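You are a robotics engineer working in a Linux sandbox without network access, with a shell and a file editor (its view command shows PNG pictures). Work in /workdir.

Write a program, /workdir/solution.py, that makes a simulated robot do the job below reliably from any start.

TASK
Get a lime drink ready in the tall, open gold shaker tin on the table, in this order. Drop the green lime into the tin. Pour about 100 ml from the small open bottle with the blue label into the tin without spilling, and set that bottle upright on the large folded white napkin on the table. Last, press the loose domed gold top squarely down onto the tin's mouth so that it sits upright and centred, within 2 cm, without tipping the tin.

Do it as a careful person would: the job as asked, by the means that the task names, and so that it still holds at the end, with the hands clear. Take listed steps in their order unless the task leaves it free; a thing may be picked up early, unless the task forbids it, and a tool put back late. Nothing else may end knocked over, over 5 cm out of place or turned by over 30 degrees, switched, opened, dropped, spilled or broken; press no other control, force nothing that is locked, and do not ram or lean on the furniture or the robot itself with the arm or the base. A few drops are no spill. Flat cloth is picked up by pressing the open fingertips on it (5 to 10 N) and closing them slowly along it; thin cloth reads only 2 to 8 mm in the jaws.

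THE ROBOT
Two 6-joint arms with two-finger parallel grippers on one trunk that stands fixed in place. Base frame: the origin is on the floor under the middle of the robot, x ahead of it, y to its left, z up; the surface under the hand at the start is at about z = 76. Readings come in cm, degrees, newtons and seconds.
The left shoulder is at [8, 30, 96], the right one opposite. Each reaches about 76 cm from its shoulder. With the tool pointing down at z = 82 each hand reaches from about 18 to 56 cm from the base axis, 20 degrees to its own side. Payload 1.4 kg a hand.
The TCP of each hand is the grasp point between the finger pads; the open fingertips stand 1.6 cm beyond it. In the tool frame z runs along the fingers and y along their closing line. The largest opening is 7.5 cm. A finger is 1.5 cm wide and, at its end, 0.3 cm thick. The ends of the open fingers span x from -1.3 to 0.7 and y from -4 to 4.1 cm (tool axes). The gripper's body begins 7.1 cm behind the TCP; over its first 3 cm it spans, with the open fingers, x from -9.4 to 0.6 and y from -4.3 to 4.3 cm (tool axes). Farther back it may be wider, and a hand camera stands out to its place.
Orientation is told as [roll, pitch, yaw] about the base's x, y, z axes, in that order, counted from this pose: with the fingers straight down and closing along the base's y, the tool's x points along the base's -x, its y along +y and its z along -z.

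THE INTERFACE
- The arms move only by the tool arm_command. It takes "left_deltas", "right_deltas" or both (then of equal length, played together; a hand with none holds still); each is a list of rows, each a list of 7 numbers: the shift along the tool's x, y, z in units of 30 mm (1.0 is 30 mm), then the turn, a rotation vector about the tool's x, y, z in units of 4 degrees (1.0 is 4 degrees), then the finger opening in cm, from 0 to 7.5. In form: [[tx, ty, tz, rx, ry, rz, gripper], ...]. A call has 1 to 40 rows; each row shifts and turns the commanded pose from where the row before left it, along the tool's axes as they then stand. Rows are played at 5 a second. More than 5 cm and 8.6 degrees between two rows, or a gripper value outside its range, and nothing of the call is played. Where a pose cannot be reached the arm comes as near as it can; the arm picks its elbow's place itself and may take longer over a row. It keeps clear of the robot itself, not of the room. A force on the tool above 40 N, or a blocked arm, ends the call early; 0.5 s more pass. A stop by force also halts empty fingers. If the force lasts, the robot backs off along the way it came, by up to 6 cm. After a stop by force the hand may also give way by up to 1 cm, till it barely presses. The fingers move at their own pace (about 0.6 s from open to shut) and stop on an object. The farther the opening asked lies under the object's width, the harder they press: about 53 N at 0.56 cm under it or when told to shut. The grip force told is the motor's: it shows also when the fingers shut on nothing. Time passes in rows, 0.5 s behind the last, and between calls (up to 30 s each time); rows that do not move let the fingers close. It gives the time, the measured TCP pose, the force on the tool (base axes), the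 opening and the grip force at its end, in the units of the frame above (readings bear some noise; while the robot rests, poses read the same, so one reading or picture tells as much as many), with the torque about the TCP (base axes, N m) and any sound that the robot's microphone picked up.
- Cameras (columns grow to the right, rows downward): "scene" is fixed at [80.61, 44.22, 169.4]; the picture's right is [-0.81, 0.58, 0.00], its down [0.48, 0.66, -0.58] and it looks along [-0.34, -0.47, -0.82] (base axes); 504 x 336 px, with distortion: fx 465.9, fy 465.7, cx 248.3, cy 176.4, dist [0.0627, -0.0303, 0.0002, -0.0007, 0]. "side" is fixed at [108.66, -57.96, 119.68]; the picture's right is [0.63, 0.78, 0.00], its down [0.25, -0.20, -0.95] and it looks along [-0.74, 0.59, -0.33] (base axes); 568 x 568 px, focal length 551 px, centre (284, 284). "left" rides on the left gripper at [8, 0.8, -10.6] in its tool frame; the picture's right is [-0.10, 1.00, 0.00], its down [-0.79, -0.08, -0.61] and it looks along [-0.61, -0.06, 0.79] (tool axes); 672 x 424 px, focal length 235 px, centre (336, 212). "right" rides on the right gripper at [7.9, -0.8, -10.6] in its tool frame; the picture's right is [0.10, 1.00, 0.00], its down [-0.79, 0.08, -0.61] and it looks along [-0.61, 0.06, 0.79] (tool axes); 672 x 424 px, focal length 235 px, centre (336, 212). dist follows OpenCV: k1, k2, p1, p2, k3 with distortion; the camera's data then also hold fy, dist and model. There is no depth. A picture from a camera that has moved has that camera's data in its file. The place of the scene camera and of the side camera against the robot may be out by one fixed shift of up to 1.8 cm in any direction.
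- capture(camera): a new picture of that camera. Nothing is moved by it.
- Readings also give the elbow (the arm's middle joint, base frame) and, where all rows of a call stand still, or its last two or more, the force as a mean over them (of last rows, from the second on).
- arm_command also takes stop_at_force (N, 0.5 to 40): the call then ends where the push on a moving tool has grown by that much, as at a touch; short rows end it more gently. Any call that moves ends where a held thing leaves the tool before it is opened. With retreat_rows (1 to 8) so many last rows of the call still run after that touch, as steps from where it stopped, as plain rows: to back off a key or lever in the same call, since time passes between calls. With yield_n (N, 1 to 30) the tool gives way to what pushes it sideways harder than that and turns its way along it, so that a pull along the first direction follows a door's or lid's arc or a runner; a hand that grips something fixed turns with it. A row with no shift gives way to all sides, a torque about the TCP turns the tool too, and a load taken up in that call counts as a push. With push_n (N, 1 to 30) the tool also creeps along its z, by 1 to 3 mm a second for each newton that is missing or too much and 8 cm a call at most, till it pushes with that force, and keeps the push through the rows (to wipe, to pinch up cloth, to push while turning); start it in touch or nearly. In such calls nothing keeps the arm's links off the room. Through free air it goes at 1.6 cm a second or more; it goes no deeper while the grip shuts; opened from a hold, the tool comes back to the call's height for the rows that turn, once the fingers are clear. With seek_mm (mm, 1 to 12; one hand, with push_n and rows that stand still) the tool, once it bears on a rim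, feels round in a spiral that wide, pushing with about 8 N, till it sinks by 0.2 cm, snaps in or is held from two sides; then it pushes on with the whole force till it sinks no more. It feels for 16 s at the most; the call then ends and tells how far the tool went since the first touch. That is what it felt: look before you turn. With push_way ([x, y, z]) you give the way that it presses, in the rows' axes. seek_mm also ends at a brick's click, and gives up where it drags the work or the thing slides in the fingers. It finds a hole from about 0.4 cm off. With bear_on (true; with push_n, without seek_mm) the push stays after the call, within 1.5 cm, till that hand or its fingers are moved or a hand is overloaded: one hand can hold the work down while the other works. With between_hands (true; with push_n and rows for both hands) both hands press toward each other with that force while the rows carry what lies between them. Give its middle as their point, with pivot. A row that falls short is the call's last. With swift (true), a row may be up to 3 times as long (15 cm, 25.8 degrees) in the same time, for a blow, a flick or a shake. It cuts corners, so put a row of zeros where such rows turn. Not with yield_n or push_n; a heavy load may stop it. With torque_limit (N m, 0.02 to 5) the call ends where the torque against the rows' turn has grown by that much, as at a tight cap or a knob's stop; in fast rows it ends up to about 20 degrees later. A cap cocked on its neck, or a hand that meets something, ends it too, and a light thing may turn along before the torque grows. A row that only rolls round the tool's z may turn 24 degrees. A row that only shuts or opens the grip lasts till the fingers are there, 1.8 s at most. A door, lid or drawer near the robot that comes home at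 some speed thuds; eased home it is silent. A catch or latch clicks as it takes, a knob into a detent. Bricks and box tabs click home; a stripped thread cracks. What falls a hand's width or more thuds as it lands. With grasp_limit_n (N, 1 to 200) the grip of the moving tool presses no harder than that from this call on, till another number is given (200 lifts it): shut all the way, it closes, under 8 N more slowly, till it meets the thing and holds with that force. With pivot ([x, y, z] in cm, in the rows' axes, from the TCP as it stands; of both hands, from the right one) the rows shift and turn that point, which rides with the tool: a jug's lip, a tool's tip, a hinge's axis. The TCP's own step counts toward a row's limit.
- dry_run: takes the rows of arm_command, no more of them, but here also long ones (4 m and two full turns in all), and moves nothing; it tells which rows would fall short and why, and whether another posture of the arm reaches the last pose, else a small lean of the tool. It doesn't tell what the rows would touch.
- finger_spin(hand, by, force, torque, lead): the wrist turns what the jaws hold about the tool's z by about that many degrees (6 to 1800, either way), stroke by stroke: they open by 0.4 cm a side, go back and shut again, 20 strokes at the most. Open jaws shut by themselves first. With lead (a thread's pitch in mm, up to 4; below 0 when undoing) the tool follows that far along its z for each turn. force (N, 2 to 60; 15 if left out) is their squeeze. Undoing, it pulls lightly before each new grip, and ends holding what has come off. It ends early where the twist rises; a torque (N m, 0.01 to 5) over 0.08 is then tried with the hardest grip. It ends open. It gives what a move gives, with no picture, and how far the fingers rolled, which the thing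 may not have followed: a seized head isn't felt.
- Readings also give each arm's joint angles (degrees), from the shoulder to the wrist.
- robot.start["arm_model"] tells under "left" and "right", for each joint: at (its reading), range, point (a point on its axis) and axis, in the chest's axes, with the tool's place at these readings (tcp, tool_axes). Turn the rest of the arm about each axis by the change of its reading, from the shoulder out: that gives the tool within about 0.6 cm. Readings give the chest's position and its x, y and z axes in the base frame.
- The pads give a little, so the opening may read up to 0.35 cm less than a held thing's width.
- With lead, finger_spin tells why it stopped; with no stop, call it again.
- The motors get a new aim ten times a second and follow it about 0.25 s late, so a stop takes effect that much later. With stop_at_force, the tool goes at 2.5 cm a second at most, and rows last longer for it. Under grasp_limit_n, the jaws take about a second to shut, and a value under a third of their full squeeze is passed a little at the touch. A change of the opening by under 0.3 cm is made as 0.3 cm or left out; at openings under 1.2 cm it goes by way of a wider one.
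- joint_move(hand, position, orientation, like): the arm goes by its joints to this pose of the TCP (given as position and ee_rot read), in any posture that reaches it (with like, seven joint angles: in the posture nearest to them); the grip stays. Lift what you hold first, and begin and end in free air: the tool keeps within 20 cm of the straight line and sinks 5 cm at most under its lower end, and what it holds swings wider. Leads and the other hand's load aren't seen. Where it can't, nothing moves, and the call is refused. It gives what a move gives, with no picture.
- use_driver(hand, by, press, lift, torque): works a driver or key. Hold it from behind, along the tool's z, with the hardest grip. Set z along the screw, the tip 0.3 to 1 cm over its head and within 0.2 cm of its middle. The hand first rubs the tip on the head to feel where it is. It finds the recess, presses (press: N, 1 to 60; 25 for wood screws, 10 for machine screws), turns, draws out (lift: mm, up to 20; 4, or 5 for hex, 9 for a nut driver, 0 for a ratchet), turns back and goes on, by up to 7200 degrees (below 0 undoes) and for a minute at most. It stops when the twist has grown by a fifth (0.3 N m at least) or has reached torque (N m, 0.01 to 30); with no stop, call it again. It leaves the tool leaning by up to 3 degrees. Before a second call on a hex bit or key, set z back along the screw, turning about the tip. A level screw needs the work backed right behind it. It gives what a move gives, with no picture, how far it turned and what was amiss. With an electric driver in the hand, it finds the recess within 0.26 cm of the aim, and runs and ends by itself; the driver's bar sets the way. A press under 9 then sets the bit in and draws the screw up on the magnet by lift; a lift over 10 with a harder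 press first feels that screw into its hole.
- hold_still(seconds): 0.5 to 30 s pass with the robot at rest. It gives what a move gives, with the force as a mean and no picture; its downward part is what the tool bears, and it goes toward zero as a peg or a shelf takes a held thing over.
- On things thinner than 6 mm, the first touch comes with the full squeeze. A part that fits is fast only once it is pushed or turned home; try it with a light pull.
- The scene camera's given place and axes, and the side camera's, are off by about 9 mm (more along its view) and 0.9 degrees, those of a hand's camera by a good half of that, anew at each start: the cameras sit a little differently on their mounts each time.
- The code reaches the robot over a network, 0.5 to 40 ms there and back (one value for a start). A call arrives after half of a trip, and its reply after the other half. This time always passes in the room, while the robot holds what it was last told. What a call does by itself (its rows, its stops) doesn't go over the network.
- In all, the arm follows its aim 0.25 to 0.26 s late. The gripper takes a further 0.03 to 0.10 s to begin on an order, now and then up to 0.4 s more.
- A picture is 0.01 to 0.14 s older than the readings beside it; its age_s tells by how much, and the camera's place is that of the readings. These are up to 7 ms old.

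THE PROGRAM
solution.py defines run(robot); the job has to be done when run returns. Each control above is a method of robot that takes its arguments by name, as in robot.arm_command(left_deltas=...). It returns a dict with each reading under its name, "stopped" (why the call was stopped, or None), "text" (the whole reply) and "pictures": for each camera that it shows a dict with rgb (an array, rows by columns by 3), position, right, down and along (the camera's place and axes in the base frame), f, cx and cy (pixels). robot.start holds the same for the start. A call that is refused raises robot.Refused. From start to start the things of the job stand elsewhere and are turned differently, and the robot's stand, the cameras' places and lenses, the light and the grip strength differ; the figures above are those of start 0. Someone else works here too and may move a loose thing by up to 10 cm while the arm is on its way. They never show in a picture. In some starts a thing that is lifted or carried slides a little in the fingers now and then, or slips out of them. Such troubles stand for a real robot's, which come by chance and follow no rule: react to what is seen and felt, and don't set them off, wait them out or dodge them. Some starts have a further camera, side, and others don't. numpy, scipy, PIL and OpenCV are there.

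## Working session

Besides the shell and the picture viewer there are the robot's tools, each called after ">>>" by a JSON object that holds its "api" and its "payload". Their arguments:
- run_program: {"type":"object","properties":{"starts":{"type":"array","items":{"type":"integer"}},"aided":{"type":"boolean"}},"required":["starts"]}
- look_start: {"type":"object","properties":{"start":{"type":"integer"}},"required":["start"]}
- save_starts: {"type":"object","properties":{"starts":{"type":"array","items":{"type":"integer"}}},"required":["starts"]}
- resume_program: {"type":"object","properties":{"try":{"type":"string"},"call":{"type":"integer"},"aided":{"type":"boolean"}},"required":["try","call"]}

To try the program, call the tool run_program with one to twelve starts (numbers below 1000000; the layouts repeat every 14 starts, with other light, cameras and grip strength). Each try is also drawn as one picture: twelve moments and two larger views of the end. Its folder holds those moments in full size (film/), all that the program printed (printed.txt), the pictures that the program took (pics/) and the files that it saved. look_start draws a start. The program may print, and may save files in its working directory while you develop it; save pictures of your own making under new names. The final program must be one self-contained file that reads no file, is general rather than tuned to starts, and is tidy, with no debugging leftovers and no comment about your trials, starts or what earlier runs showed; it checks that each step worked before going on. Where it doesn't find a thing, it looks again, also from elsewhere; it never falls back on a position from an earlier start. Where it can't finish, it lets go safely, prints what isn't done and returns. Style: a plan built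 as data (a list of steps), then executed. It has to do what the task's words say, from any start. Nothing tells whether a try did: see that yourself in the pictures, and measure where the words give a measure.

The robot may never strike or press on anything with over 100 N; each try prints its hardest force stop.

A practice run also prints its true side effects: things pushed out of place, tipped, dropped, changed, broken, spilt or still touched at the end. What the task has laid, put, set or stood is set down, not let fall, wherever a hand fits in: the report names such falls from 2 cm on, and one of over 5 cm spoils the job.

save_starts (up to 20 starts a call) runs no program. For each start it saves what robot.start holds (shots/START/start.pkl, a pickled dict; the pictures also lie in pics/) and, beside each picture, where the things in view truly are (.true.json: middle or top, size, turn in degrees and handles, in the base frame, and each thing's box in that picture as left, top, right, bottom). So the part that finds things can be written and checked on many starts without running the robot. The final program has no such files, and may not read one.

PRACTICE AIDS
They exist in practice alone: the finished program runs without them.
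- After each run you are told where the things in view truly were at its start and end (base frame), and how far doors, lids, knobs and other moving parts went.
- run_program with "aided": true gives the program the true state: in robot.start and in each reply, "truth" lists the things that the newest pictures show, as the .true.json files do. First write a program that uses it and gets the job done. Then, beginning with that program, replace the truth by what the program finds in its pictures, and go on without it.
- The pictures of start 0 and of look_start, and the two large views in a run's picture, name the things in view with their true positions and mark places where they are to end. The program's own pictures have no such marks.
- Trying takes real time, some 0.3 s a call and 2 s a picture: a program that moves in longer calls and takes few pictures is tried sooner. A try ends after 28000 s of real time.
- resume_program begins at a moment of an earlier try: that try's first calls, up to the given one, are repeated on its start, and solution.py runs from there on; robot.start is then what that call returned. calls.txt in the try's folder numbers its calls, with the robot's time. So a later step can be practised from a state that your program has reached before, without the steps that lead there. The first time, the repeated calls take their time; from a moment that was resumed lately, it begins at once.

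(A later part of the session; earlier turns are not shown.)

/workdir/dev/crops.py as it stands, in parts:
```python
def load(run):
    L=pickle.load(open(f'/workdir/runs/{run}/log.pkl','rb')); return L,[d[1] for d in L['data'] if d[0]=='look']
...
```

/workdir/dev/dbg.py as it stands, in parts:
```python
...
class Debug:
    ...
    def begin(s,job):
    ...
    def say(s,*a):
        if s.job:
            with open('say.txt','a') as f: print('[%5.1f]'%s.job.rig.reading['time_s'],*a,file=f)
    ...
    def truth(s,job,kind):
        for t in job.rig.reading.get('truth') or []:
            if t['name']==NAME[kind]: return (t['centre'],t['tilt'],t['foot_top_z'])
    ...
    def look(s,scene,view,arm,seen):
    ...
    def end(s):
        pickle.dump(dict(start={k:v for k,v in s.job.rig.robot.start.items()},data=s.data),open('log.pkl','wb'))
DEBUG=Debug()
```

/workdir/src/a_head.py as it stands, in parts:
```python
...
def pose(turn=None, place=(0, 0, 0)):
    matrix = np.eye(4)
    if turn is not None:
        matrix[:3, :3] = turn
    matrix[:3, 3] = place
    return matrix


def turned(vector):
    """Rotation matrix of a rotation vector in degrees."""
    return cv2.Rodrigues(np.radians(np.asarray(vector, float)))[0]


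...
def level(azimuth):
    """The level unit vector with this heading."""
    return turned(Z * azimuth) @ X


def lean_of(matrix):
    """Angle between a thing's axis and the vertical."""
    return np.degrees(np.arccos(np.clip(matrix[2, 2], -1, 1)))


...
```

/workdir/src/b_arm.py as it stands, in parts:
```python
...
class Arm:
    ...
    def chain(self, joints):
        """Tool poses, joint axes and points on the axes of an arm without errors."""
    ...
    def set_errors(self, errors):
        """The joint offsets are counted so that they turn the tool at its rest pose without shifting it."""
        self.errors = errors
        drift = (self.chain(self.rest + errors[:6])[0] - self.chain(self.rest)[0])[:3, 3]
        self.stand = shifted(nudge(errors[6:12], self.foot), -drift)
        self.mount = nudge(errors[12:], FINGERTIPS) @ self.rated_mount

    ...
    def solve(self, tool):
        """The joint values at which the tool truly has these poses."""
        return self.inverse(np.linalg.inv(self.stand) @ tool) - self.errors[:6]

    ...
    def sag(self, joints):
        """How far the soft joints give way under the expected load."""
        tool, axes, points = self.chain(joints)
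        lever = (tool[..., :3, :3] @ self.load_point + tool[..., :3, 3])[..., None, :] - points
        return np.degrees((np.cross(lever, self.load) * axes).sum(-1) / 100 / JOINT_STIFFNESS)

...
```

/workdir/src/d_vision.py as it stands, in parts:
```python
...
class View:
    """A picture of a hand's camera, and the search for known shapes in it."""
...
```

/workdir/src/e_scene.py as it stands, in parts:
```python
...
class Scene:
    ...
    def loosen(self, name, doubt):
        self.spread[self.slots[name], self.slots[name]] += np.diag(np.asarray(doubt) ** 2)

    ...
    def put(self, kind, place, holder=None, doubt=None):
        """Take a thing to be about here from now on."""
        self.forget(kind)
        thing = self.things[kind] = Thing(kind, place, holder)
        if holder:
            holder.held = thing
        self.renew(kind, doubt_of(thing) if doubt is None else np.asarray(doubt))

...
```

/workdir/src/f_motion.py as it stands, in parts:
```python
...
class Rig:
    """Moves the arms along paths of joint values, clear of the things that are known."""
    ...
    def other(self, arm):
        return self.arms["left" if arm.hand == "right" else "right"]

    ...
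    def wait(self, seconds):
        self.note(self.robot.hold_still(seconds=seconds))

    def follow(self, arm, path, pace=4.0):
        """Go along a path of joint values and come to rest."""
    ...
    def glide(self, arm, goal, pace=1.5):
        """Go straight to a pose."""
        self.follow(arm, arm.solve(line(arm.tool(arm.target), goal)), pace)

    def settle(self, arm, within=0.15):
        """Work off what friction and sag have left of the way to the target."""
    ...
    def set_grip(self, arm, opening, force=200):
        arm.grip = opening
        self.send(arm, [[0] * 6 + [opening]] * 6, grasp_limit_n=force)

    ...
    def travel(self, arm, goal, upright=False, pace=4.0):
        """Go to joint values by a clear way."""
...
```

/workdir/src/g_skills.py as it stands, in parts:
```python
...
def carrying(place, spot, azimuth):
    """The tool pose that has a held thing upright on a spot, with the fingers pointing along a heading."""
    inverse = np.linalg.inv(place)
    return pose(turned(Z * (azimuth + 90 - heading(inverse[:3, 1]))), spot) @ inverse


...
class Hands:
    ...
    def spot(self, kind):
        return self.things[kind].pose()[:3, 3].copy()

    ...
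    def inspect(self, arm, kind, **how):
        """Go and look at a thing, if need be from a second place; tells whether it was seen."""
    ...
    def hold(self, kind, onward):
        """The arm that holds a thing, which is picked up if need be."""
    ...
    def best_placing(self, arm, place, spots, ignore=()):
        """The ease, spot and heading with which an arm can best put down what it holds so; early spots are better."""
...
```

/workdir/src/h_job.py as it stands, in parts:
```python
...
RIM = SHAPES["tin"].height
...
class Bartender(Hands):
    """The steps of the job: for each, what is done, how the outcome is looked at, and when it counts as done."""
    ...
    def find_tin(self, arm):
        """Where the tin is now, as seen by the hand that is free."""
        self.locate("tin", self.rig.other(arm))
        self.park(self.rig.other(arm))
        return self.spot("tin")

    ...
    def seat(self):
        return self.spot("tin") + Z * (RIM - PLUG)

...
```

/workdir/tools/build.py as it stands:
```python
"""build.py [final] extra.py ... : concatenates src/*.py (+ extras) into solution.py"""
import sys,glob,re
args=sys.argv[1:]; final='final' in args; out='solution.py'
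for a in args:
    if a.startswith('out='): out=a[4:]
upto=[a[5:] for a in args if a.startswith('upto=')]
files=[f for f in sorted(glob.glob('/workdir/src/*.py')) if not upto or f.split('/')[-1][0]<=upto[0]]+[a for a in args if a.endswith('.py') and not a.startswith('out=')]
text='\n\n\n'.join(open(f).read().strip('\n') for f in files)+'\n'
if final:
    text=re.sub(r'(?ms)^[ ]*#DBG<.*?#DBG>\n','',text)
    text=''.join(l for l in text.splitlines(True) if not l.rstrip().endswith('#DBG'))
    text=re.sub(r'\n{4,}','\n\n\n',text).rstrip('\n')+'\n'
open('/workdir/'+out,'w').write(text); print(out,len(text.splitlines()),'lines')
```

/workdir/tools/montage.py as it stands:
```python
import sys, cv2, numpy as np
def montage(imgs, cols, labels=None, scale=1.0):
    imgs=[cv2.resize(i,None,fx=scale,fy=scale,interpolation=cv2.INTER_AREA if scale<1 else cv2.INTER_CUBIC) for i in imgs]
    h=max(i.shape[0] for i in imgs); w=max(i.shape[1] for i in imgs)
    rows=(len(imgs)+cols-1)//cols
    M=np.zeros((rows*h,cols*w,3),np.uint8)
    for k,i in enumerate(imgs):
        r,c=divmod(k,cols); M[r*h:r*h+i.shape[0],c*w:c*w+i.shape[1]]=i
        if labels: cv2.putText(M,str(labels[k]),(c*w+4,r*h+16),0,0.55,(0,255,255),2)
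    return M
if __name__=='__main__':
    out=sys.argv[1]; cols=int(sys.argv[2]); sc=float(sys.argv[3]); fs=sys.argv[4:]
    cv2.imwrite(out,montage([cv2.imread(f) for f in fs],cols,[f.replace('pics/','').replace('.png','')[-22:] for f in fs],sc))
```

>>> {"api": "run_program", "payload": {"starts": [0,3,5,6], "aided": true}}

```text
start 0: the program ran to its end; ended at 327 s after 195 calls; force stops 0; side effects: none; picture: runs/018_start0/film.png
truly, at the start (base frame, cm): lime middle [51.0, 6.4, 78.3], turned 76.0 degrees; cocktail shaker middle [62.5, 4.5, 83.1], turned 108.0 degrees; soda water bottle middle [48.7, -12.5, 84.1], turned 171.0 degrees; folded napkin middle [64.0, -15.0, 76.3], turned -90.0 degrees; shaker top middle [44.0, 29.8, 80.6], turned -12.0 degrees; dip dish middle [67.0, -31.0, 78.0], turned -90.0 degrees; record brush middle [69.0, 35.0, 77.1], turned -98.0 degrees; tumbler middle [68.0, -46.0, 80.6], turned -90.0 degrees; wine glass middle [81.0, -41.0, 86.2], turned -90.0 degrees; coaster middle [69.0, 61.0, 76.3], turned -90.0 degrees
truly, at the end (base frame, cm): lime middle [62.9, 4.5, 79.6], turned 93.0 degrees; cocktail shaker middle [62.6, 4.5, 83.1], turned 109.0 degrees; soda water bottle middle [62.8, -15.4, 84.7], turned 163.0 degrees; folded napkin middle [64.0, -15.0, 76.3], turned -90.0 degrees; shaker top middle [62.7, 4.4, 93.8], turned -14.0 degrees
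truly, parts that move: middle table drawer slides from 0 (shut) to 330 (open) mm: 0 at the start, 0 to 0 on the way, 0 at the end
About 98 of 163 ml have been poured.
The drink is ready.

start 3: the program ran to its end; ended at 486 s after 293 calls; force stops 0; side effects: none; picture: runs/018_start3/film.png
truly, at the start (base frame, cm): lime middle [34.5, -2.9, 78.3], turned -127.0 degrees; cocktail shaker middle [51.3, -0.1, 83.1], turned 19.0 degrees; soda water bottle middle [41.5, -19.2, 84.1], turned -164.0 degrees; folded napkin middle [69.2, -16.1, 76.3], turned 85.0 degrees; shaker top middle [50.4, 22.4, 80.6], turned 180.0 degrees; dip dish middle [62.0, -36.0, 78.0], turned -90.0 degrees; record brush middle [64.0, 30.0, 77.1], turned -98.0 degrees; coaster middle [64.0, 44.0, 76.3], turned -80.0 degrees; tumbler middle [63.0, -51.0, 80.6], turned -90.0 degrees; coaster middle [64.0, 56.0, 76.3], turned -90.0 degrees; wine glass middle [76.0, -46.0, 86.2], turned -90.0 degrees; foil capsule middle [76.9, -17.9, 97.9], turned 90.0 degrees; screw cap middle [77.1, -10.3, 90.0], turned 90.0 degrees; whisky bottle middle [83.5, 26.5, 91.1], turned -102.0 degrees; whisky bottle middle [83.0, 38.5, 94.3], turned -80.0 degrees
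truly, at the end (base frame, cm): lime middle [51.5, -0.1, 79.5], turned -146.0 degrees; cocktail shaker middle [51.5, 0.0, 83.1], turned 19.0 degrees; soda water bottle middle [70.7, -16.8, 84.7], turned 156.0 degrees; folded napkin middle [69.2, -16.1, 76.3], turned 85.0 degrees; shaker top middle [51.5, -0.1, 93.8], turned 161.0 degrees
About 107 of 168 ml have been poured.
Could not yet press the top onto the tin: the top is no longer where it was.
Could not yet press the top onto the tin: it did not work out.
Could not yet press the top onto the tin: the top cannot be seen.
The drink is ready.

start 5: the program ran to its end; ended at 332 s after 192 calls; force stops 0; side effects: none; picture: runs/018_start5/film.png
truly, at the start (base frame, cm): lime middle [41.1, -1.5, 78.3], turned 95.0 degrees; cocktail shaker middle [59.3, 4.1, 83.1], turned -19.0 degrees; soda water bottle middle [52.2, -25.5, 84.1], turned 156.0 degrees; folded napkin middle [72.8, -14.3, 76.3], turned 109.0 degrees; shaker top middle [49.4, 23.8, 80.6], turned -28.0 degrees; dip dish middle [72.0, -36.0, 78.0], turned -90.0 degrees; record brush middle [74.0, 30.0, 77.1], turned -98.0 degrees; coaster middle [74.0, 44.0, 76.3], turned -80.0 degrees; tumbler middle [73.0, -51.0, 80.6], turned -90.0 degrees; coaster middle [74.0, 56.0, 76.3], turned -90.0 degrees
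truly, at the end (base frame, cm): lime middle [59.3, 4.1, 79.0], turned 45.0 degrees; cocktail shaker middle [59.3, 4.1, 83.1], turned -19.0 degrees; soda water bottle middle [71.4, -14.6, 84.7], turned 149.0 degrees; folded napkin middle [72.8, -14.3, 76.3], turned 109.0 degrees; shaker top middle [59.2, 4.0, 93.8], turned -45.0 degrees
truly, parts that move: middle table drawer slides from 0 (shut) to 330 (open) mm: 0 at the start, 0 to 0 on the way, 0 at the end; right table drawer slides from 0 (shut) to 330 (open) mm: 0 at the start, 0 to 0 on the way, 0 at the end
About 98 of 170 ml have been poured.
The drink is ready.

start 6: the program ran to its end; ended at 341 s after 193 calls; force stops 0; side effects: none; picture: runs/018_start6/film.png
truly, at the start (base frame, cm): lime middle [43.6, 9.6, 78.3], turned 62.0 degrees; cocktail shaker middle [45.1, -11.6, 83.1], turned 1.0 degrees; soda water bottle middle [55.7, -10.6, 84.1], turned -56.0 degrees; folded napkin middle [76.6, -17.2, 76.3], turned 11.0 degrees; shaker top middle [56.3, 19.4, 80.6], turned 120.0 degrees; dip dish middle [72.0, -41.0, 78.0], turned -90.0 degrees; record brush middle [74.0, 25.0, 77.1], turned -98.0 degrees; coaster middle [74.0, 39.0, 76.3], turned -80.0 degrees; coaster middle [74.0, 51.0, 76.3], turned -90.0 degrees; tumbler middle [73.0, -56.0, 80.6], turned -90.0 degrees
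truly, at the end (base frame, cm): lime middle [45.2, -11.5, 80.1], turned -19.0 degrees; cocktail shaker middle [45.1, -11.6, 83.1], turned 1.0 degrees; soda water bottle middle [75.3, -17.6, 84.7], turned -137.0 degrees; folded napkin middle [76.6, -17.2, 76.3], turned 11.0 degrees; shaker top middle [45.1, -11.7, 93.8], turned 100.0 degrees
truly, parts that move: middle table drawer slides from 0 (shut) to 330 (open) mm: 0 at the start, 0 to 0 on the way, 0 at the end
About 107 of 193 ml have been poured.
The drink is ready.
```

```bash
cd /workdir && cat > tools/g.sh <<'E'
#!/bin/bash
# g.sh PREFIX [pattern]
P=${2:-"TROUBLE|LEVEL|TILT|  tilt|REST|SEATED|gripped|grasp|stance|moved|dropped|let go|top pressed|top loose|!!|LAG"}
for d in /workdir/runs/$1*; do echo "== $d"; grep -E "$P" $d/say.txt | sed -E 's/np\.float64//g; s/([0-9]\.[0-9]{2})[0-9]+/\1/g' | cut -c1-170; done
E
chmod +x tools/g.sh; tools/g.sh 018
```

```text
== /workdir/runs/018_start0
[ 37.5] grasp lime right 29 42 [-0.76 -0.43  0.48]
[ 51.8]     moved lime 26.1 1.3
[ 55.9] gripped lime 4.98 off centre [-0.69 -0.03  0.85] square -0.08
[ 81.8] !! ['heard: thud']
[104.1] LEVEL 163.42 0.89 [((163.0), (1.02)), ((163.0), (0.94)), ((164.0), (1.39))]
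[107.8] grasp bottle right 22 20 [-0.92 -0.37  0.12]
[118.9]     moved napkin 21.9 7.2
[124.0]     moved tin 30.1 10.3
[126.7] gripped bottle 5.32 off centre [-0.06 -0.1  -0.02] square -0.14
[140.7] stance Stance(azimuth=(21.13), course=(-68.86), height=6) 31.13
[166.7]   tilt 87.81 87.79
[170.8]   tilt 89.62 90.04
[174.6]   tilt 90.38 90.59
[178.1] TILT 90.80 90.58 97.94 ([59.5, 13.0, 98.1], 91, [94.3, 101.9])
[190.1] REST 97.94 98.05 0.86
[206.1] let go bottle [ 62.88 -15.71  76.63] 0.2 ([62.8, -15.5, 84.8], 0, [76.6, 92.9])
[224.3] grasp top left -20 32 [-0.89  0.33  0.33]
[243.1] gripped top 4.48 off centre [-0.03  0.08 -0.1 ] square -0.17
[298.4] top loose [ 0.18 -0.1   0.99] ([62.5, 4.6, 94.5], 6, [89.3, 99.8])
[302.6] top pressed [ 0.56 -0.27  1.05] 1.80 ([62.6, 4.3, 94.7], 5, [89.6, 99.8]) ([62.6, 4.5, 83.1], 1, [76.0, 90.3])
[303.7] top pressed [ 0.33 -0.38  0.84] 1.47 ([62.5, 4.2, 94.6], 5, [89.5, 99.8]) ([62.6, 4.4, 83.1], 1, [75.9, 90.3])
[305.8] let go top [63.42  4.14 90.51] 1.9 ([62.6, 4.3, 94.7], 5, [89.6, 99.8])
[322.6] LAG right [-0.1  -1.64  2.54 -1.66 -0.03 -0.05]
[322.6] SEATED [ 0.18 -0.14 -0.11] 0.99 ([62.7, 4.4, 93.8], 0, [89.2, 98.4]) ([62.6, 4.5, 83.1], 0, [76.0, 90.2])
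== /workdir/runs/018_start3
[ 14.4]     moved napkin 69.7 6.3
[ 36.1] grasp lime right 54 70 [-0.32 -0.44  0.84]
[ 56.4] gripped lime 4.44 off centre [ 0.14  0.1  -0.09] square -0.46
[ 66.8]     moved napkin 4164.2 18.8
[ 75.9]     moved lime 14.6 1.4
[ 80.7] !! ['heard: thud']
[102.7] LEVEL 167.51 1.02 [((168.0), (0.92)), ((168.0), (0.99)), ((169.0), (1.16))]
[105.2] grasp bottle right 52 20 [-0.62 -0.78  0.12]
[122.8] gripped bottle 5.32 off centre [ 0.03 -0.03 -0.08] square -0.05
[129.5]     moved napkin 84.2 0.7
[135.8] stance Stance(azimuth=(23.36), course=(-66.63), height=7) 33.36
[163.7]   tilt 87.37 87.42
[167.8]   tilt 89.14 89.5
[171.7]   tilt 90.01 90.77
[175.2] TILT 90.37 90.77 103.76 ([47.8, 8.5, 98.9], 91, [95.1, 102.8])
[187.2] REST 103.76 107.24 0.84
[203.8] let go bottle [ 70.66 -16.92  76.86] 0.1 ([70.7, -16.8, 84.8], 0, [76.6, 92.9])
[219.1]     moved napkin 3260.8 8.6
[226.7] grasp top left -10 50 [-0.79  0.14  0.6 ]
[230.4]     moved napkin 40.9 2.6
[230.4] TROUBLE press the top onto the tin the top is no longer where it was
[237.1] grasp top left -12 50 [-0.78  0.17  0.6 ]
[254.7] gripped top 4.44 off centre [ 0.08 -0.04  0.06] square 0.16
[301.5] top loose [ 0.32 -0.37  0.94] ([51.5, -0.2, 94.6], 6, [89.4, 99.8])
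[305.7] top pressed [ 0.39 -0.5   0.82] 1.77 ([51.3, -0.4, 94.7], 4, [89.7, 99.8]) ([51.5, 0.0, 83.1], 1, [76.0, 90.3])
[306.8] top pressed [ 0.34 -0.47  0.75] 1.60 ([51.3, -0.4, 94.7], 4, [89.7, 99.8]) ([51.5, 0.0, 83.1], 1, [76.0, 90.3])
[308.9] let go top [51.66 -0.62 90.33] 1.7 ([51.3, -0.3, 94.8], 4, [89.8, 99.9])
[328.8] SEATED [-0.19 -0.55  0.62] 10.69 ([51.6, 0.3, 94.5], 11, [89.0, 99.9]) ([51.5, 0.0, 83.1], 0, [76.0, 90.2])
[328.8] TROUBLE press the top onto the tin it did not work out
[336.0] grasp top left -34 40 [-0.74  0.5   0.45]
[357.3] TROUBLE press the top onto the tin the top cannot be seen
[366.3] grasp top left -34 40 [-0.74  0.5   0.45]
[406.1] gripped top 4.44 off centre [ 0.47  1.31 -0.27] square 10.92
[454.7] top loose [ 0.31 -0.29  0.92] ([51.5, 0.0, 93.8], 0, [89.2, 98.4])
[459.0] top pressed [ 0.71 -0.43  0.97] 1.74 ([51.5, -0.2, 93.8], 0, [89.2, 98.5]) ([51.5, 0.0, 83.1], 0, [76.0, 90.2])
[460.1] top pressed [ 0.66 -0.4   0.9 ] 1.54 ([51.5, -0.2, 93.8], 0, [89.2, 98.5]) ([51.5, 0.0, 83.1], 0, [76.0, 90.2])
[462.2] let go top [52.14 -0.63 90.46] 2.2 ([51.5, -0.1, 93.8], 0, [89.2, 98.5])
[483.3] SEATED [ 0.15 -0.   -0.1 ] 0.97 ([51.5, -0.1, 93.8], 0, [89.2, 98.4]) ([51.5, 0.0, 83.1], 0, [76.0, 90.2])
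== /workdir/runs/018_start5
[ 38.8] grasp lime right 84 70 [-0.05 -0.54  0.84]
[ 59.2] gripped lime 4.42 off centre [ 0.18  0.25 -0.03] square -0.36
[ 82.5] !! ['heard: thud']
[105.6] LEVEL 169.55 0.75 [((173.0), (0.68)), ((172.0), (0.77)), ((169.0), (0.89))]
[109.0] grasp bottle right 20 20 [-0.93 -0.35  0.12]
[131.6] gripped bottle 5.15 off centre [-0.12 -0.05 -0.07] square 0.27
[145.2] stance Stance(azimuth=(22.61), course=(-67.38), height=6) 32.61
[174.0]   tilt 87.15 87.21
[178.1]   tilt 88.92 89.15
[182.0]   tilt 89.93 90.53
[185.6] TILT 90.15 90.53 103.57 ([55.9, 12.6, 97.7], 90, [93.9, 101.5])
[197.4] REST 103.57 98.05 0.70
[216.8] let go bottle [ 71.27 -14.5   76.6 ] 0.7 ([71.4, -14.6, 84.8], 1, [76.6, 92.9])
[235.8] grasp top left -8 40 [-0.88  0.12  0.45]
[253.7] gripped top 4.48 off centre [ 0.04 -0.08 -0.09] square -0.1
[304.5] top loose [ 0.49 -0.24  0.72] ([59.3, 4.1, 93.8], 0, [89.2, 98.4])
[308.7] top pressed [ 0.44 -0.2   0.68] 1.55 ([59.2, 4.0, 93.8], 0, [89.2, 98.5]) ([59.3, 4.1, 83.1], 0, [76.0, 90.2])
[309.9] top pressed [ 0.41 -0.13  0.57] 1.54 ([59.2, 4.0, 93.8], 0, [89.2, 98.5]) ([59.3, 4.1, 83.1], 0, [76.0, 90.2])
[312.0] let go top [59.91  4.05 90.11] 1.9 ([59.2, 4.0, 93.8], 0, [89.2, 98.5])
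[327.4] SEATED [-0.19  0.04 -0.11] 0.29 ([59.2, 4.0, 93.8], 0, [89.2, 98.4]) ([59.3, 4.1, 83.1], 0, [76.0, 90.2])
== /workdir/runs/018_start6
[ 44.4] grasp lime left 52 70 [-0.34 -0.43  0.84]
[ 63.4] gripped lime 4.45 off centre [-0.04  0.01 -0.01] square 0.14
[ 82.9]     moved lime 41.3 10.2
[ 87.7] !! ['heard: thud']
[111.8]     moved tin 43.4 9.6
[111.8] LEVEL 192.75 0.81 [((192.0), (0.91)), ((193.0), (0.75)), ((194.0), (1.0))]
[115.2]     moved tin 27.4 4.2
[115.2] grasp bottle right 91 20 [ 0.01 -0.42  0.91]
[133.5] gripped bottle 5.36 off centre [ 0.16  0.26 -0.01] square -0.17
[147.9] stance Stance(azimuth=(-34.93), course=(-124.93), height=8) 25.06
[182.2]   tilt 84.76 84.72
[186.3]   tilt 86.59 86.85
[190.2]   tilt 87.5 88.5
[193.7] TILT 87.76 88.50 107.28 ([50.5, -4.2, 99.8], 89, [95.9, 103.7])
[205.6] REST 107.28 None -0.11
[225.3] let go bottle [ 75.3  -17.89  76.89] 0.2 ([75.3, -17.7, 84.8], 1, [76.6, 92.9])
[241.9] grasp top right 44 25 [-0.7  -0.68  0.21]
[261.7] gripped top 4.45 off centre [-0.01 -0.02 -0.11] square 0.47
[275.2]     moved top 449.2 1.4
[312.1] top loose [0.14 0.04 0.43] ([45.1, -11.7, 93.8], 0, [89.2, 98.4])
[316.4] top pressed [0.3  0.17 0.53] 1.12 ([45.1, -11.7, 93.8], 0, [89.2, 98.4]) ([45.1, -11.6, 83.1], 0, [76.0, 90.2])
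[317.5] top pressed [0.26 0.1  0.41] 0.92 ([45.1, -11.7, 93.8], 0, [89.2, 98.4]) ([45.1, -11.6, 83.1], 0, [76.0, 90.2])
[319.6] let go top [ 45.57 -11.69  89.94] 1.4 ([45.1, -11.7, 93.8], 0, [89.2, 98.5])
[337.0] SEATED [-0.11  0.03 -0.16] 0.60 ([45.1, -11.7, 93.8], 0, [89.2, 98.4]) ([45.1, -11.6, 83.1], 0, [76.0, 90.2])
```

```bash
cd /workdir && for d in runs/0*; do if grep -q "top pressed" $d/say.txt 2>/dev/null; then echo "== $d"; grep "top over" $d/say.txt | sed -n 3p | sed -E 's/([0-9]\.[0-9]{2})[0-9]+/\1/g'| cut -c9-150; grep "top pressed" $d/say.txt | sed -n 2p | sed -E 's/([0-9]\.[0-9]{2})[0-9]+/\1/g'| cut -c9-150;  grep "SEATED" $d/say.txt | head -1 | sed -E 's/([0-9]\.[0-9]{2})[0-9]+/\1/g'| cut -c9-150; fi; done; cat dev/off.py dev/crops.py; python3 -c "
import json,glob
f=glob.glob('shots/*/pics/*scene.true.json')[0]
for t in json.load(open(f)) if isinstance(json.load(open(f)),list) else json.load(open(f))['things']:
    if 'shaker' in t['name']: print(t)
"
```

```text
== runs/017_start1
top over tin [-0.03 -0.02  1.83] 0.18 ([43.4, -5.0, 95.6], 0, [91.0, 100.3]) ([43.4, -4.9, 83.1], 0, [76.0, 90.2])
top pressed [ 0.08 -0.32  0.71] 1.16 ([43.5, -5.2, 94.8], 1, [90.0, 99.5]) ([43.4, -4.9, 83.1], 0, [76.0, 90.2])
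SEATED [ 0.12  0.01 -0.01] 0.54 ([43.4, -4.9, 93.8], 0, [89.2, 98.4]) ([43.4, -4.8, 83.1], 0, [76.0, 90.2])
== runs/017_start2
top over tin [-0.01  0.03  1.76] 0.04 ([42.7, -6.3, 95.6], 1, [90.9, 100.3]) ([42.9, -6.3, 83.1], 0, [76.0, 90.2])
top pressed [-0.03  0.25 -0.16] 0.37 ([42.7, -6.3, 93.8], 1, [89.1, 98.5]) ([42.8, -6.3, 83.1], 1, [76.0, 90.3])
SEATED [ 0.13 -0.   -0.11] 0.51 ([42.8, -6.3, 93.8], 0, [89.2, 98.4]) ([42.9, -6.3, 83.1], 0, [76.0, 90.2])
== runs/018_start0
top over tin [-0.07 -0.09  1.64] 0.16 ([62.6, 4.3, 95.5], 1, [90.8, 100.2]) ([62.6, 4.5, 83.1], 0, [76.0, 90.2])
top pressed [ 0.33 -0.38  0.84] 1.47 ([62.5, 4.2, 94.6], 5, [89.5, 99.8]) ([62.6, 4.4, 83.1], 1, [75.9, 90.3])
SEATED [ 0.18 -0.14 -0.11] 0.99 ([62.7, 4.4, 93.8], 0, [89.2, 98.4]) ([62.6, 4.5, 83.1], 0, [76.0, 90.2])
== runs/018_start3
top over tin [-0.03 -0.08  1.86] 0.28 ([51.4, -0.2, 95.7], 1, [91.0, 100.4]) ([51.5, 0.0, 83.1], 0, [76.0, 90.2])
top pressed [ 0.34 -0.47  0.75] 1.60 ([51.3, -0.4, 94.7], 4, [89.7, 99.8]) ([51.5, 0.0, 83.1], 1, [76.0, 90.3])
SEATED [-0.19 -0.55  0.62] 10.69 ([51.6, 0.3, 94.5], 11, [89.0, 99.9]) ([51.5, 0.0, 83.1], 0, [76.0, 90.2])
== runs/018_start5
top over tin [-0.03  0.04  1.85] 0.04 ([59.2, 4.0, 95.7], 1, [91.0, 100.4]) ([59.3, 4.1, 83.1], 0, [76.0, 90.2])
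top pressed [ 0.41 -0.13  0.57] 1.54 ([59.2, 4.0, 93.8], 0, [89.2, 98.5]) ([59.3, 4.1, 83.1], 0, [76.0, 90.2])
SEATED [-0.19  0.04 -0.11] 0.29 ([59.2, 4.0, 93.8], 0, [89.2, 98.4]) ([59.3, 4.1, 83.1], 0, [76.0, 90.2])
== runs/018_start6
top over tin [-0.02  0.02  1.78] 0.19 ([45.2, -11.7, 95.7], 0, [91.1, 100.4]) ([45.1, -11.6, 83.1], 0, [76.0, 90.2])
top pressed [0.26 0.1  0.41] 0.92 ([45.1, -11.7, 93.8], 0, [89.2, 98.4]) ([45.1, -11.6, 83.1], 0, [76.0, 90.2])
SEATED [-0.11  0.03 -0.16] 0.60 ([45.1, -11.7, 93.8], 0, [89.2, 98.4]) ([45.1, -11.6, 83.1], 0, [76.0, 90.2])
import sys,glob,pickle; sys.path[:0]=['/workdir/tools','/workdir/dev']
from montage import montage
for f in sorted(glob.glob('/workdir/src/*.py'))+['/workdir/dev/dbg.py']:
    exec(compile(open(f).read(),f,'exec'))
class Fake:
    def __init__(s,start): s.start=start
def load(run):
    L=pickle.load(open(f'/workdir/runs/{run}/log.pkl','rb')); return L,[d[1] for d in L['data'] if d[0]=='look']
def restore(L,e):
    rig=Rig(Fake(L['start']))
    for h,a in rig.arms.items(): a.set_errors(e['errors'][h]); a.joints=a.target=e['joints'][h]; a.opening=e['opening'][h]
    for k,(pl,hd) in e['things'].items():
        rig.things[k]=Thing(k,pl,hd and rig.arms[hd])
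        if hd: rig.arms[hd].held=rig.things[k]
    return rig
def crop(e,rig,kind='bottle',T=None,size=(300,500),half=11,mid=8,marks=None):
    im=np.ascontiguousarray(e['pic']['rgb'][:,:,::-1]); T=rig.things[kind].pose() if T is None else T
    a=rig.arms[e['hand']]; S=np.linalg.inv(a.tool()@a.mount)@T
    px=lambda p:p[...,:2]/p[...,2:]*234.8+[335.5,211.5]
    c=moved(S,Z*mid); u=px(c); r=half*234.8/c[2]; v=px(moved(S,Z*(mid+4)))-u
    M=cv2.getRotationMatrix2D(tuple(u),np.degrees(np.arctan2(v[0],-v[1])),size[1]/2/r); M[:,2]+=np.array(size)/2-u
    out=cv2.warpAffine(im,M,size,flags=cv2.INTER_CUBIC)
    if marks is not None:
        for P,col in marks:
            for q in px(moved(S,P))@M[:,:2].T+M[:,2]: cv2.circle(out,tuple(np.round(q).astype(int).tolist()),1,col,-1)
    return out
{'name': 'cocktail shaker', 'centre': [51.3, -0.1, 83.1], 'size': [8.4, 8.2, 14.2], 'yaw': 19.0, 'tilt': 0, 'foot_top_z': [76.0, 90.2], 'box': [242, 159, 269, 201]}
{'name': 'shaker top', 'centre': [50.4, 22.4, 80.6], 'size': [8.6, 8.4, 9.3], 'yaw': 180.0, 'tilt': 0, 'foot_top_z': [76.0, 85.3], 'handles': [[50.4, 22.4, 83.7]], 'box': [295, 144, 319, 173]}
```

```bash
cd /workdir && grep -n "look\|grasp top" runs/018_start3/say.txt | sed -n '50,62p' | cut -c1-100; awk 'NR>=120 && NR<=150' runs/018_start3/calls.txt | cut -c1-120
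```

```text
77:[237.1] grasp top left -12 50 [-0.78  0.17  0.6 ]
78:[241.8] look 49 l tin[-0.2 -0.1  0. ] nap[ 3.4 -0.9 -0.1] top[-0.3 -0.1  0.1] | nap 0.33/0.73 bot
79:[244.2] look 50 l tin[-0.2 -0.1  0. ] nap[ 3.3 -0.8 -0.1] top[-0.3 -0.1  0.1] | bot 0.26/0.41
80:[247.0] look 51 l tin[-0.2 -0.1  0. ] nap[ 3.3 -0.8 -0.1] bot[-0.1  0.   0.3] top[-0.3 -0.1  0.1]
81:[248.9] look 52 l tin[-0.2 -0.1  0. ] bot[-0.1  0.   0.3] top[-0.3 -0.1  0.1] | nap 0.34/0.54 nap
82:[251.9] look 53 l tin[-0.2 -0.1  0. ] bot[-0.1 -0.   0.3] top[-0.3 -0.1  0.1] | nap 0.44/0.60 nap
85:[261.6] look 54 l tin[-0.2 -0.1  0. ] bot[-0.1  0.   0.3] top[-0.4 -0.1  0.3]/1:2 nap[ 0.  -0.5 -
86:[265.2] look 55 r tin[-0.2 -0.1  0. ] bot[-0.1  0.   0.3] nap[ 0.  -0.2 -0.1] | top 0.31/0.52
87:[273.3] look 56 l top[-0.3  0.   0.3]/0:0 | nap 0.29/0.81 nap 0.19/0.50
88:[273.3] look 57 r tin[-0.2 -0.1  0. ] nap[ 0.  -0.1 -0.1] | 
89:[277.9] look 58 r top[-0.2 -0.1  0.2]/1:0 | tin 0.27/0.69 tin 0.27/0.69 tin 0.08/0.22 top 0.58/0.
90:[281.0] look 59 l top[-0.2 -0.1  0.2]/0:0 | nap 0.22/0.49 nap 0.26/0.79
91:[281.0] look 60 r top[-0.2 -0.1  0.2]/0:0 | nap 0.21/0.64
120 212.0 s arm_command
121 214.3 s arm_command
122 214.3 s capture
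123 214.8 s capture
124 217.1 s arm_command
125 217.1 s capture
126 219.1 s arm_command
127 219.1 s capture
128 224.0 s arm_command
129 226.7 s arm_command
130 226.7 s capture
131 229.2 s arm_command
132 230.4 s arm_command
133 230.4 s capture
134 233.4 s arm_command
135 237.1 s arm_command
136 237.1 s capture
137 240.7 s arm_command
138 241.8 s arm_command
139 241.8 s capture
140 244.2 s arm_command
141 244.2 s capture
142 247.0 s arm_command
143 247.0 s capture
144 248.9 s arm_command
145 248.9 s capture
146 250.8 s arm_command
147 251.9 s arm_command
148 251.9 s capture
149 254.7 s arm_command
150 259.5 s arm_command
```

```bash
cd /workdir && cat > dev/resume.py <<'E'
def revive(robot,run,n):
    """A Bartender in the state of look n of an earlier try."""
    L=pickle.load(open(f'/workdir/runs/{run}/log.pkl','rb')); now=robot.start
    class R:
        start=L['start']
        def __getattr__(s,k): return getattr(robot,k)
    job=Bartender(R()); DEBUG.begin(job)
    for d in L['data']:
        if d[0]=='move':
            a=job.rig.arms[d[1]]; a.target=d[2][-1]; a.command=a.chain(d[4])[0]; a.load=d[5]; a.trim=d[4]-a.target+a.sag(a.target)
        elif d[1]['n']==n: e=d[1]; break
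    for h,a in job.rig.arms.items(): a.set_errors(e['errors'][h]); a.joints=e['joints'][h]; a.opening=e['opening'][h]
    for k,(pl,hd) in e['things'].items(): job.scene.put(k,pl,hd and job.rig.arms[hd])
    job.scene.spread=e['spread']; job.wanted=list(e['things'])
    for d in L['data']:
        if d[0]=='look' and job.rig.arms[d[1]['hand']].tint is None:
            g=Rig(R()); a=g.arms[d[1]['hand']]; a.joints=d[1]['joints'][a.hand]; View(d[1]['pic'],a,[]); job.rig.arms[a.hand].tint=a.tint
    job.rig.wait(0.5)
    return job
E
cat > dev/exp9.py <<'E'
def run(robot):
    job=revive(robot,'018_start3',48); s=job; rig=job.rig; job.wanted=['tin','top']
    arm = s.hold("top", lambda arm, place: s.best_placing(arm, place, [s.seat()], ("top",))[0])
    tin, watcher = s.find_tin(arm), rig.other(arm)
    ease, _, azimuth = s.best_placing(arm, arm.held.place, [s.seat()])
    rig.travel(arm, arm.solve(carrying(arm.held.place, s.seat() + Z * 6, azimuth)), upright=True)
    s.inspect(watcher, "top", elevations=(10, 20), distance=26)
    def tr(tag):
        a,b=DEBUG.truth(s,'top'),DEBUG.truth(s,'tin')
        print('  ',tag,(s.spot('top')-s.seat()).round(2),round(lean_of(s.things['top'].pose()),1),a and b and (np.subtract(a[0],b[0]).round(1)[:2],a[1],a[2][0],'tin',b[0][:2],b[1]))
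    u=-level(azimuth); v=np.cross(Z,u)
    for off in [(0,0),(0.25,0),(-0.25,0),(0,0.25),(0,-0.25),(0.2,0.3),(-0.3,-0.3)]:
        print('offset',off); err=off[0]*u+off[1]*v
        def at(tilt,shift,h):
            edge=s.spot('tin')+Z*(RIM+h)+u*(4+shift)+err
            return pose(turned(np.cross(Z,u)*tilt),edge)@carrying(arm.held.place,-4*u,azimuth)
        for h in (2.5,1.0):
            rig.glide(arm,at(10,-0.5,h)); rig.settle(arm,0.1); s.look(arm); s.look(watcher)
        tr('over')
        for name,p in (('in',(10,-0.5,-0.55)),('wall',(10,0.25,-0.55)),('level',(0,0.15,-0.7)),('home',(0,0,-0.9))):
            rig.glide(arm,at(*p),pace=0.3)
            if name in('in','wall'): rig.settle(arm,0.12)
            tr(name)
        arm.load_point = arm.held.place[:3, 3]; keep=arm.load
        arm.load=Z*4; rig.follow(arm,[arm.target]); tr('press'); arm.load=keep
        arm.trim=np.zeros(6); rig.glide(arm,at(0,0,2.5),pace=0.5); s.scene.loosen('top',[0.3,2,0.3,0.2,0.02,0.2]); s.scene.loosen('tin',[0,0,0,.2,.2,0])
    DEBUG.end()
E
python3 tools/build.py dev/dbg.py dev/resume.py dev/exp9.py
```

```text
solution.py 1767 lines
```

>>> {"api": "resume_program", "payload": {"try": "018_start3", "call": 136, "aided": true}}

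```text
start 3: the program ran to its end; ended at 530 s after 208 calls; force stops 0; side effects: shaker lid is still touched; picture: runs/019_start3/film.png
truly, at the start (base frame, cm): lime middle [34.5, -2.9, 78.3], turned -127.0 degrees; cocktail shaker middle [51.3, -0.1, 83.1], turned 19.0 degrees; soda water bottle middle [41.5, -19.2, 84.1], turned -164.0 degrees; folded napkin middle [69.2, -16.1, 76.3], turned 85.0 degrees; shaker top middle [50.4, 22.4, 80.6], turned 180.0 degrees; dip dish middle [62.0, -36.0, 78.0], turned -90.0 degrees; record brush middle [64.0, 30.0, 77.1], turned -98.0 degrees; coaster middle [64.0, 44.0, 76.3], turned -80.0 degrees; tumbler middle [63.0, -51.0, 80.6], turned -90.0 degrees; coaster middle [64.0, 56.0, 76.3], turned -90.0 degrees; wine glass middle [76.0, -46.0, 86.2], turned -90.0 degrees; foil capsule middle [76.9, -17.9, 97.9], turned 90.0 degrees; screw cap middle [77.1, -10.3, 90.0], turned 90.0 degrees; whisky bottle middle [83.5, 26.5, 91.1], turned -102.0 degrees; whisky bottle middle [83.0, 38.5, 94.3], turned -80.0 degrees
truly, at the end (base frame, cm): lime middle [51.6, 0.0, 79.8], turned -139.0 degrees; cocktail shaker middle [51.5, 0.2, 83.1], turned 20.0 degrees; soda water bottle middle [70.7, -16.8, 84.7], turned 156.0 degrees; folded napkin middle [69.2, -16.1, 76.3], turned 85.0 degrees; shaker top middle [51.9, 0.3, 96.8], turned 161.0 degrees; screw cap middle [76.2, -2.6, 97.5], turned 90.0 degrees; screw cap middle [75.3, -2.6, 112.7], turned 90.0 degrees; screw cap middle [77.1, -10.3, 90.0], turned 90.0 degrees; foil capsule middle [78.4, -10.3, 105.1], turned 90.0 degrees; foil capsule middle [76.9, -17.9, 97.9], turned 90.0 degrees; screw cap middle [76.2, -17.9, 112.7],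 turned 90.0 degrees; screw cap middle [76.2, -10.3, 120.2], turned 90.0 degrees; booklet middle [86.6, 7.8, 85.5], turned 0.0 degrees; wine list middle [87.4, 6.3, 85.5], its own corners [[78.3, 6.4, 76.4], [96.5, 6.4, 76.4], [96.5, 6.6, 94.6], [78.3, 6.7, 94.6]], 4% lying open; record brush middle [64.0, 30.0, 77.1], turned -98.0 degrees; booklet middle [87.2, 9.2, 85.5], turned 0.0 degrees
, [51.5, 0.0], 0)
   wall [-0.12  0.06  0.93] 9.8 (array([-0.7,  0.6]), 10, 89.3, 'tin', [51.5, 0.0], 0)
   level [-0.23  0.27  1.  ] 0.4 (array([-0.2,  0.3]), 1, 90.2, 'tin', [51.5, 0.0], 0)
   home [-0.19  0.25  0.98] 0.4 (array([-0.1,  0.3]), 1, 90.1, 'tin', [51.5, 0.0], 0)
   press [-0.3   0.31  0.82] 0.3 (array([-0.1,  0.3]), 1, 90.1, 'tin', [51.5, 0.0], 0)
offset (0, 0.25)
   over [ 0.16 -0.39  2.43] 9.8 (array([-0.3,  0.2]), 10, 90.8, 'tin', [51.5, 0.0], 0)
   in [ 0.26 -0.51  1.11] 10.0 (array([-0.2,  0. ]), 10, 89.5, 'tin', [51.5, 0.0], 0)
   wall [-0.57  0.1   0.82] 9.5 (array([-0.9,  0.5]), 10, 89.2, 'tin', [51.4, 0.1], 1)
   level [-0.53  0.05  1.1 ] 0.5 (array([-0.3,  0.1]), 1, 90.3, 'tin', [51.5, 0.0], 0)
   home [-0.53 -0.06  1.01] 0.4 (array([-0.2,  0.1]), 1, 90.2, 'tin', [51.5, 0.0], 0)
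   press [-0.56  0.13  0.84] 0.2 (array([-0.2,  0.1]), 0, 90.2, 'tin', [51.5, 0.0], 0)
offset (0, -0.25)
   over [ 0.41 -0.02  2.62] 9.8 (array([-0.1,  0.6]), 10, 90.9, 'tin', [51.5, 0.0], 0)
   in [ 0.59 -0.09  1.18] 10.3 (array([0. , 0.6]), 11, 89.4, 'tin', [51.5, 0.0], 0)
   wall [-0.67  0.67  0.62] 8.7 (array([-0.9,  0.9]), 9, 89.0, 'tin', [51.3, 0.4], 3)
   level [-0.19  0.38  0.47] 0.3 (array([0. , 0.4]), 1, 89.6, 'tin', [51.5, 0.2], 1)
   home [-0.14  0.31  0.17] 0.4 (array([0.1, 0.3]), 1, 89.3, 'tin', [51.5, 0.2], 1)
   press [-0.22  0.24 -0.09] 0.7 (array([0.1, 0.3]), 0, 89.2, 'tin', [51.5, 0.1], 0)
offset (0.2, 0.3)
   over [-0.07 -0.41  2.51] 9.3 (array([-0.5,  0.2]), 11, 90.7, 'tin', [51.5, 0.1], 0)
   in [ 0.14 -0.43  0.9 ] 10.2 (array([-0.3,  0.2]), 12, 89.0, 'tin', [51.5, 0.1], 0)
   wall [-0.61  0.04  1.05] 10.1 (array([-1. ,  0.6]), 11, 89.2, 'tin', [51.4, 0.2], 1)
   level [-0.97  0.05  1.18] 0.5 (array([-0.7,  0.3]), 2, 90.1, 'tin', [51.5, 0.1], 0)
   home [-0.83  0.01  1.18] 0.6 (array([-0.6,  0.2]), 2, 90.1, 'tin', [51.5, 0.1], 0)
   press [-0.98  0.05  1.02] 0.3 (array([-0.6,  0.2]), 2, 90.1, 'tin', [51.5, 0.1], 0)
offset (-0.3, -0.3)
   over [ 0.64 -0.08  2.28] 9.6 (array([0.1, 0.5]), 11, 90.5, 'tin', [51.5, 0.1], 0)
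   in [ 1.04 -0.38  1.22] 10.7 (array([0.4, 0.1]), 12, 89.3, 'tin', [51.5, 0.2], 0)
   wall [-0.14  0.39  0.78] 9.3 (array([-0.7,  0.8]), 10, 89.0, 'tin', [51.5, 0.2], 1)
   level [-0.12  0.45  0.54] 0.4 (array([0. , 0.3]), 1, 89.6, 'tin', [51.5, 0.3], 1)
   home [-0.11  0.44  0.4 ] 0.5 (array([0.1, 0.3]), 1, 89.4, 'tin', [51.5, 0.3], 1)
   press [-0.16  0.37 -0.01] 0.9 (array([0.1, 0.2]), 0, 89.1, 'tin', [51.5, 0.2], 0)
```

```bash
cd /workdir && head -22 runs/019_start3/printed.txt; grep "^.*look" runs/019_start3/say.txt | sed -n 14,26p | cut -c1-150
```

```text
offset (0, 0)
   over [ 0.33 -0.25  2.59] 10.0 (array([-0.4,  0.2]), 10, 91.0, 'tin', [51.5, 0.0], 0)
   in [ 0.36 -0.2   1.21] 10.1 (array([-0.4,  0.3]), 10, 89.6, 'tin', [51.5, 0.0], 0)
   wall [-0.18  0.13  1.09] 10.2 (array([-0.9,  0.5]), 10, 89.4, 'tin', [51.5, 0.0], 1)
   level [-0.38  0.29  0.99] 0.7 (array([-0.5,  0.3]), 1, 90.2, 'tin', [51.5, 0.0], 0)
   home [-0.29  0.22  0.99] 0.7 (array([-0.4,  0.2]), 1, 90.2, 'tin', [51.5, 0.0], 0)
   press [-0.38  0.34  0.81] 0.1 (array([-0.4,  0.2]), 1, 90.1, 'tin', [51.5, 0.0], 0)
offset (0.25, 0)
   over [ 0.03 -0.12  2.74] 10.1 (array([-0.7,  0.3]), 10, 91.1, 'tin', [51.5, 0.0], 0)
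   in [ 0.12 -0.13  0.93] 9.9 (array([-0.6,  0.3]), 10, 89.3, 'tin', [51.5, 0.0], 0)
   wall [-0.5   0.32  1.02] 10.0 (array([-1. ,  0.6]), 10, 89.4, 'tin', [51.3, 0.2], 2)
   level [-0.54  0.31  1.01] 0.6 (array([-0.5,  0.4]), 1, 90.2, 'tin', [51.5, 0.0], 0)
   home [-0.43  0.24  0.97] 0.7 (array([-0.4,  0.3]), 1, 90.2, 'tin', [51.5, 0.0], 0)
   press [-0.57  0.27  0.81] 0.2 (array([-0.4,  0.2]), 0, 90.2, 'tin', [51.5, 0.1], 0)
offset (-0.25, 0)
   over [ 0.55 -0.41  2.71] 10.0 (array([-0.1,  0.1]), 10, 91.0, 'tin', [51.5, 0.0], 0)
   in [ 0.54 -0.33  0.97] 9.9 (array([-0.1,  0.2]), 10, 89.3, 'tin', [51.5, 0.0], 0)
   wall [-0.12  0.06  0.93] 9.8 (array([-0.7,  0.6]), 10, 89.3, 'tin', [51.5, 0.0], 0)
   level [-0.23  0.27  1.  ] 0.4 (array([-0.2,  0.3]), 1, 90.2, 'tin', [51.5, 0.0], 0)
   home [-0.19  0.25  0.98] 0.4 (array([-0.1,  0.3]), 1, 90.1, 'tin', [51.5, 0.0], 0)
   press [-0.3   0.31  0.82] 0.3 (array([-0.1,  0.3]), 1, 90.1, 'tin', [51.5, 0.0], 0)
offset (0, 0.25)
[290.8] look 14 r top[-0.1 -0.1  0.1]/10:10 | tin 0.15/0.52
[320.9] look 15 l top[-0.1 -0.1  0.1]/10:10 | 
[320.9] look 16 r tin[-0.1 -0.   0. ] top[-0.1 -0.1  0.1]/10:10 | 
[327.0] look 17 l top[-0.  0.  0.]/10:10 | 
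[327.0] look 18 r top[-0. -0.  0.]/10:10 | tin 0.14/0.50
[356.0] look 19 l top[-0.1 -0.   0. ]/10:10 | 
[356.0] look 20 r tin[0. 0. 0.] top[-0.1 -0.1  0.1]/10:10 | 
[362.1] look 21 l top[-0.  -0.   0.1]/10:10 | 
[362.1] look 22 r top[-0.  -0.   0.1]/10:10 | tin 0.16/0.57
[391.0] look 23 l top[-0.1 -0.3  0.2]/10:10 | 
[391.0] look 24 r tin[ 0.1 -0.1  0. ] top[-0.2 -0.3  0.2]/10:10 | 
[397.1] look 25 l top[-0.1 -0.2  0.1]/10:10 | 
[397.1] look 26 r top[-0.1 -0.2  0.1]/10:10 | 
```

```bash
cd /workdir && cat > dev/exp9.py <<'E'
def run(robot):
    job=revive(robot,'018_start3',48); s=job; rig=job.rig; job.wanted=['tin','top']
    arm = s.hold("top", lambda arm, place: s.best_placing(arm, place, [s.seat()], ("top",))[0])
    tin, watcher = s.find_tin(arm), rig.other(arm)
    ease, _, azimuth = s.best_placing(arm, arm.held.place, [s.seat()])
    rig.travel(arm, arm.solve(carrying(arm.held.place, s.seat() + Z * 6, azimuth)), upright=True)
    s.look(watcher); far=watcher.target
    s.inspect(watcher, "top", elevations=(20,), distance=32)
    u=-level(azimuth); v=np.cross(Z,u); UV=np.array([u,v,Z])
    def tr(tag):
        a,b=DEBUG.truth(s,'top'),DEBUG.truth(s,'tin')
        return '%s %s %s'%(tag,(UV@(s.spot('top')-s.seat())).round(1),a and b and ('T',(UV@np.subtract(a[0],b[0])).round(1)[:2].tolist(),a[1],a[2][0],b[1]))
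    for off in [(0,0),(0.3,0),(-0.3,0),(0,0.3),(0,-0.3),(0.2,0.3),(-0.3,-0.3)]:
        err=off[0]*u+off[1]*v
        def at(tilt,shift,h):
            edge=s.spot('tin')+Z*(RIM+h)+u*(4+shift)+err
            return pose(turned(np.cross(Z,u)*tilt),edge)@carrying(arm.held.place,-4*u,azimuth)
        for h in (2.5,1.0):
            rig.glide(arm,at(TILT,-0.5,h)); rig.settle(arm,0.1); s.look(arm); s.look(watcher)
        out=[]
        for name,p in (('in',(TILT,-0.5,-0.5)),('wall',(TILT,0.15,-0.5))):
            rig.glide(arm,at(*p),pace=0.3); rig.settle(arm,0.12)
        out.append(tr(name))
        keep=arm.load; arm.load=np.zeros(3)
        rig.set_grip(arm,7.5); out.append(tr('open'))
        err=0*u; arm.trim=np.zeros(6); rig.glide(arm,at(0,0,-0.9),pace=0.5); rig.settle(arm,0.15); rig.set_grip(arm,0.0); out.append(tr('shut')); arm.load=keep
        print(off,*out,sep=' | ')
        arm.trim=np.zeros(6); rig.glide(arm,at(0,0,2.5),pace=0.5); s.scene.loosen('top',[0.3,3,0.3,0.3,0.02,0.3]); s.scene.loosen('tin',[0,0,0,.2,.2,0]); s.look(arm)
    DEBUG.end()
TILT=8
E
python3 tools/build.py dev/dbg.py dev/resume.py dev/exp9.py
```

```text
solution.py 1770 lines
```

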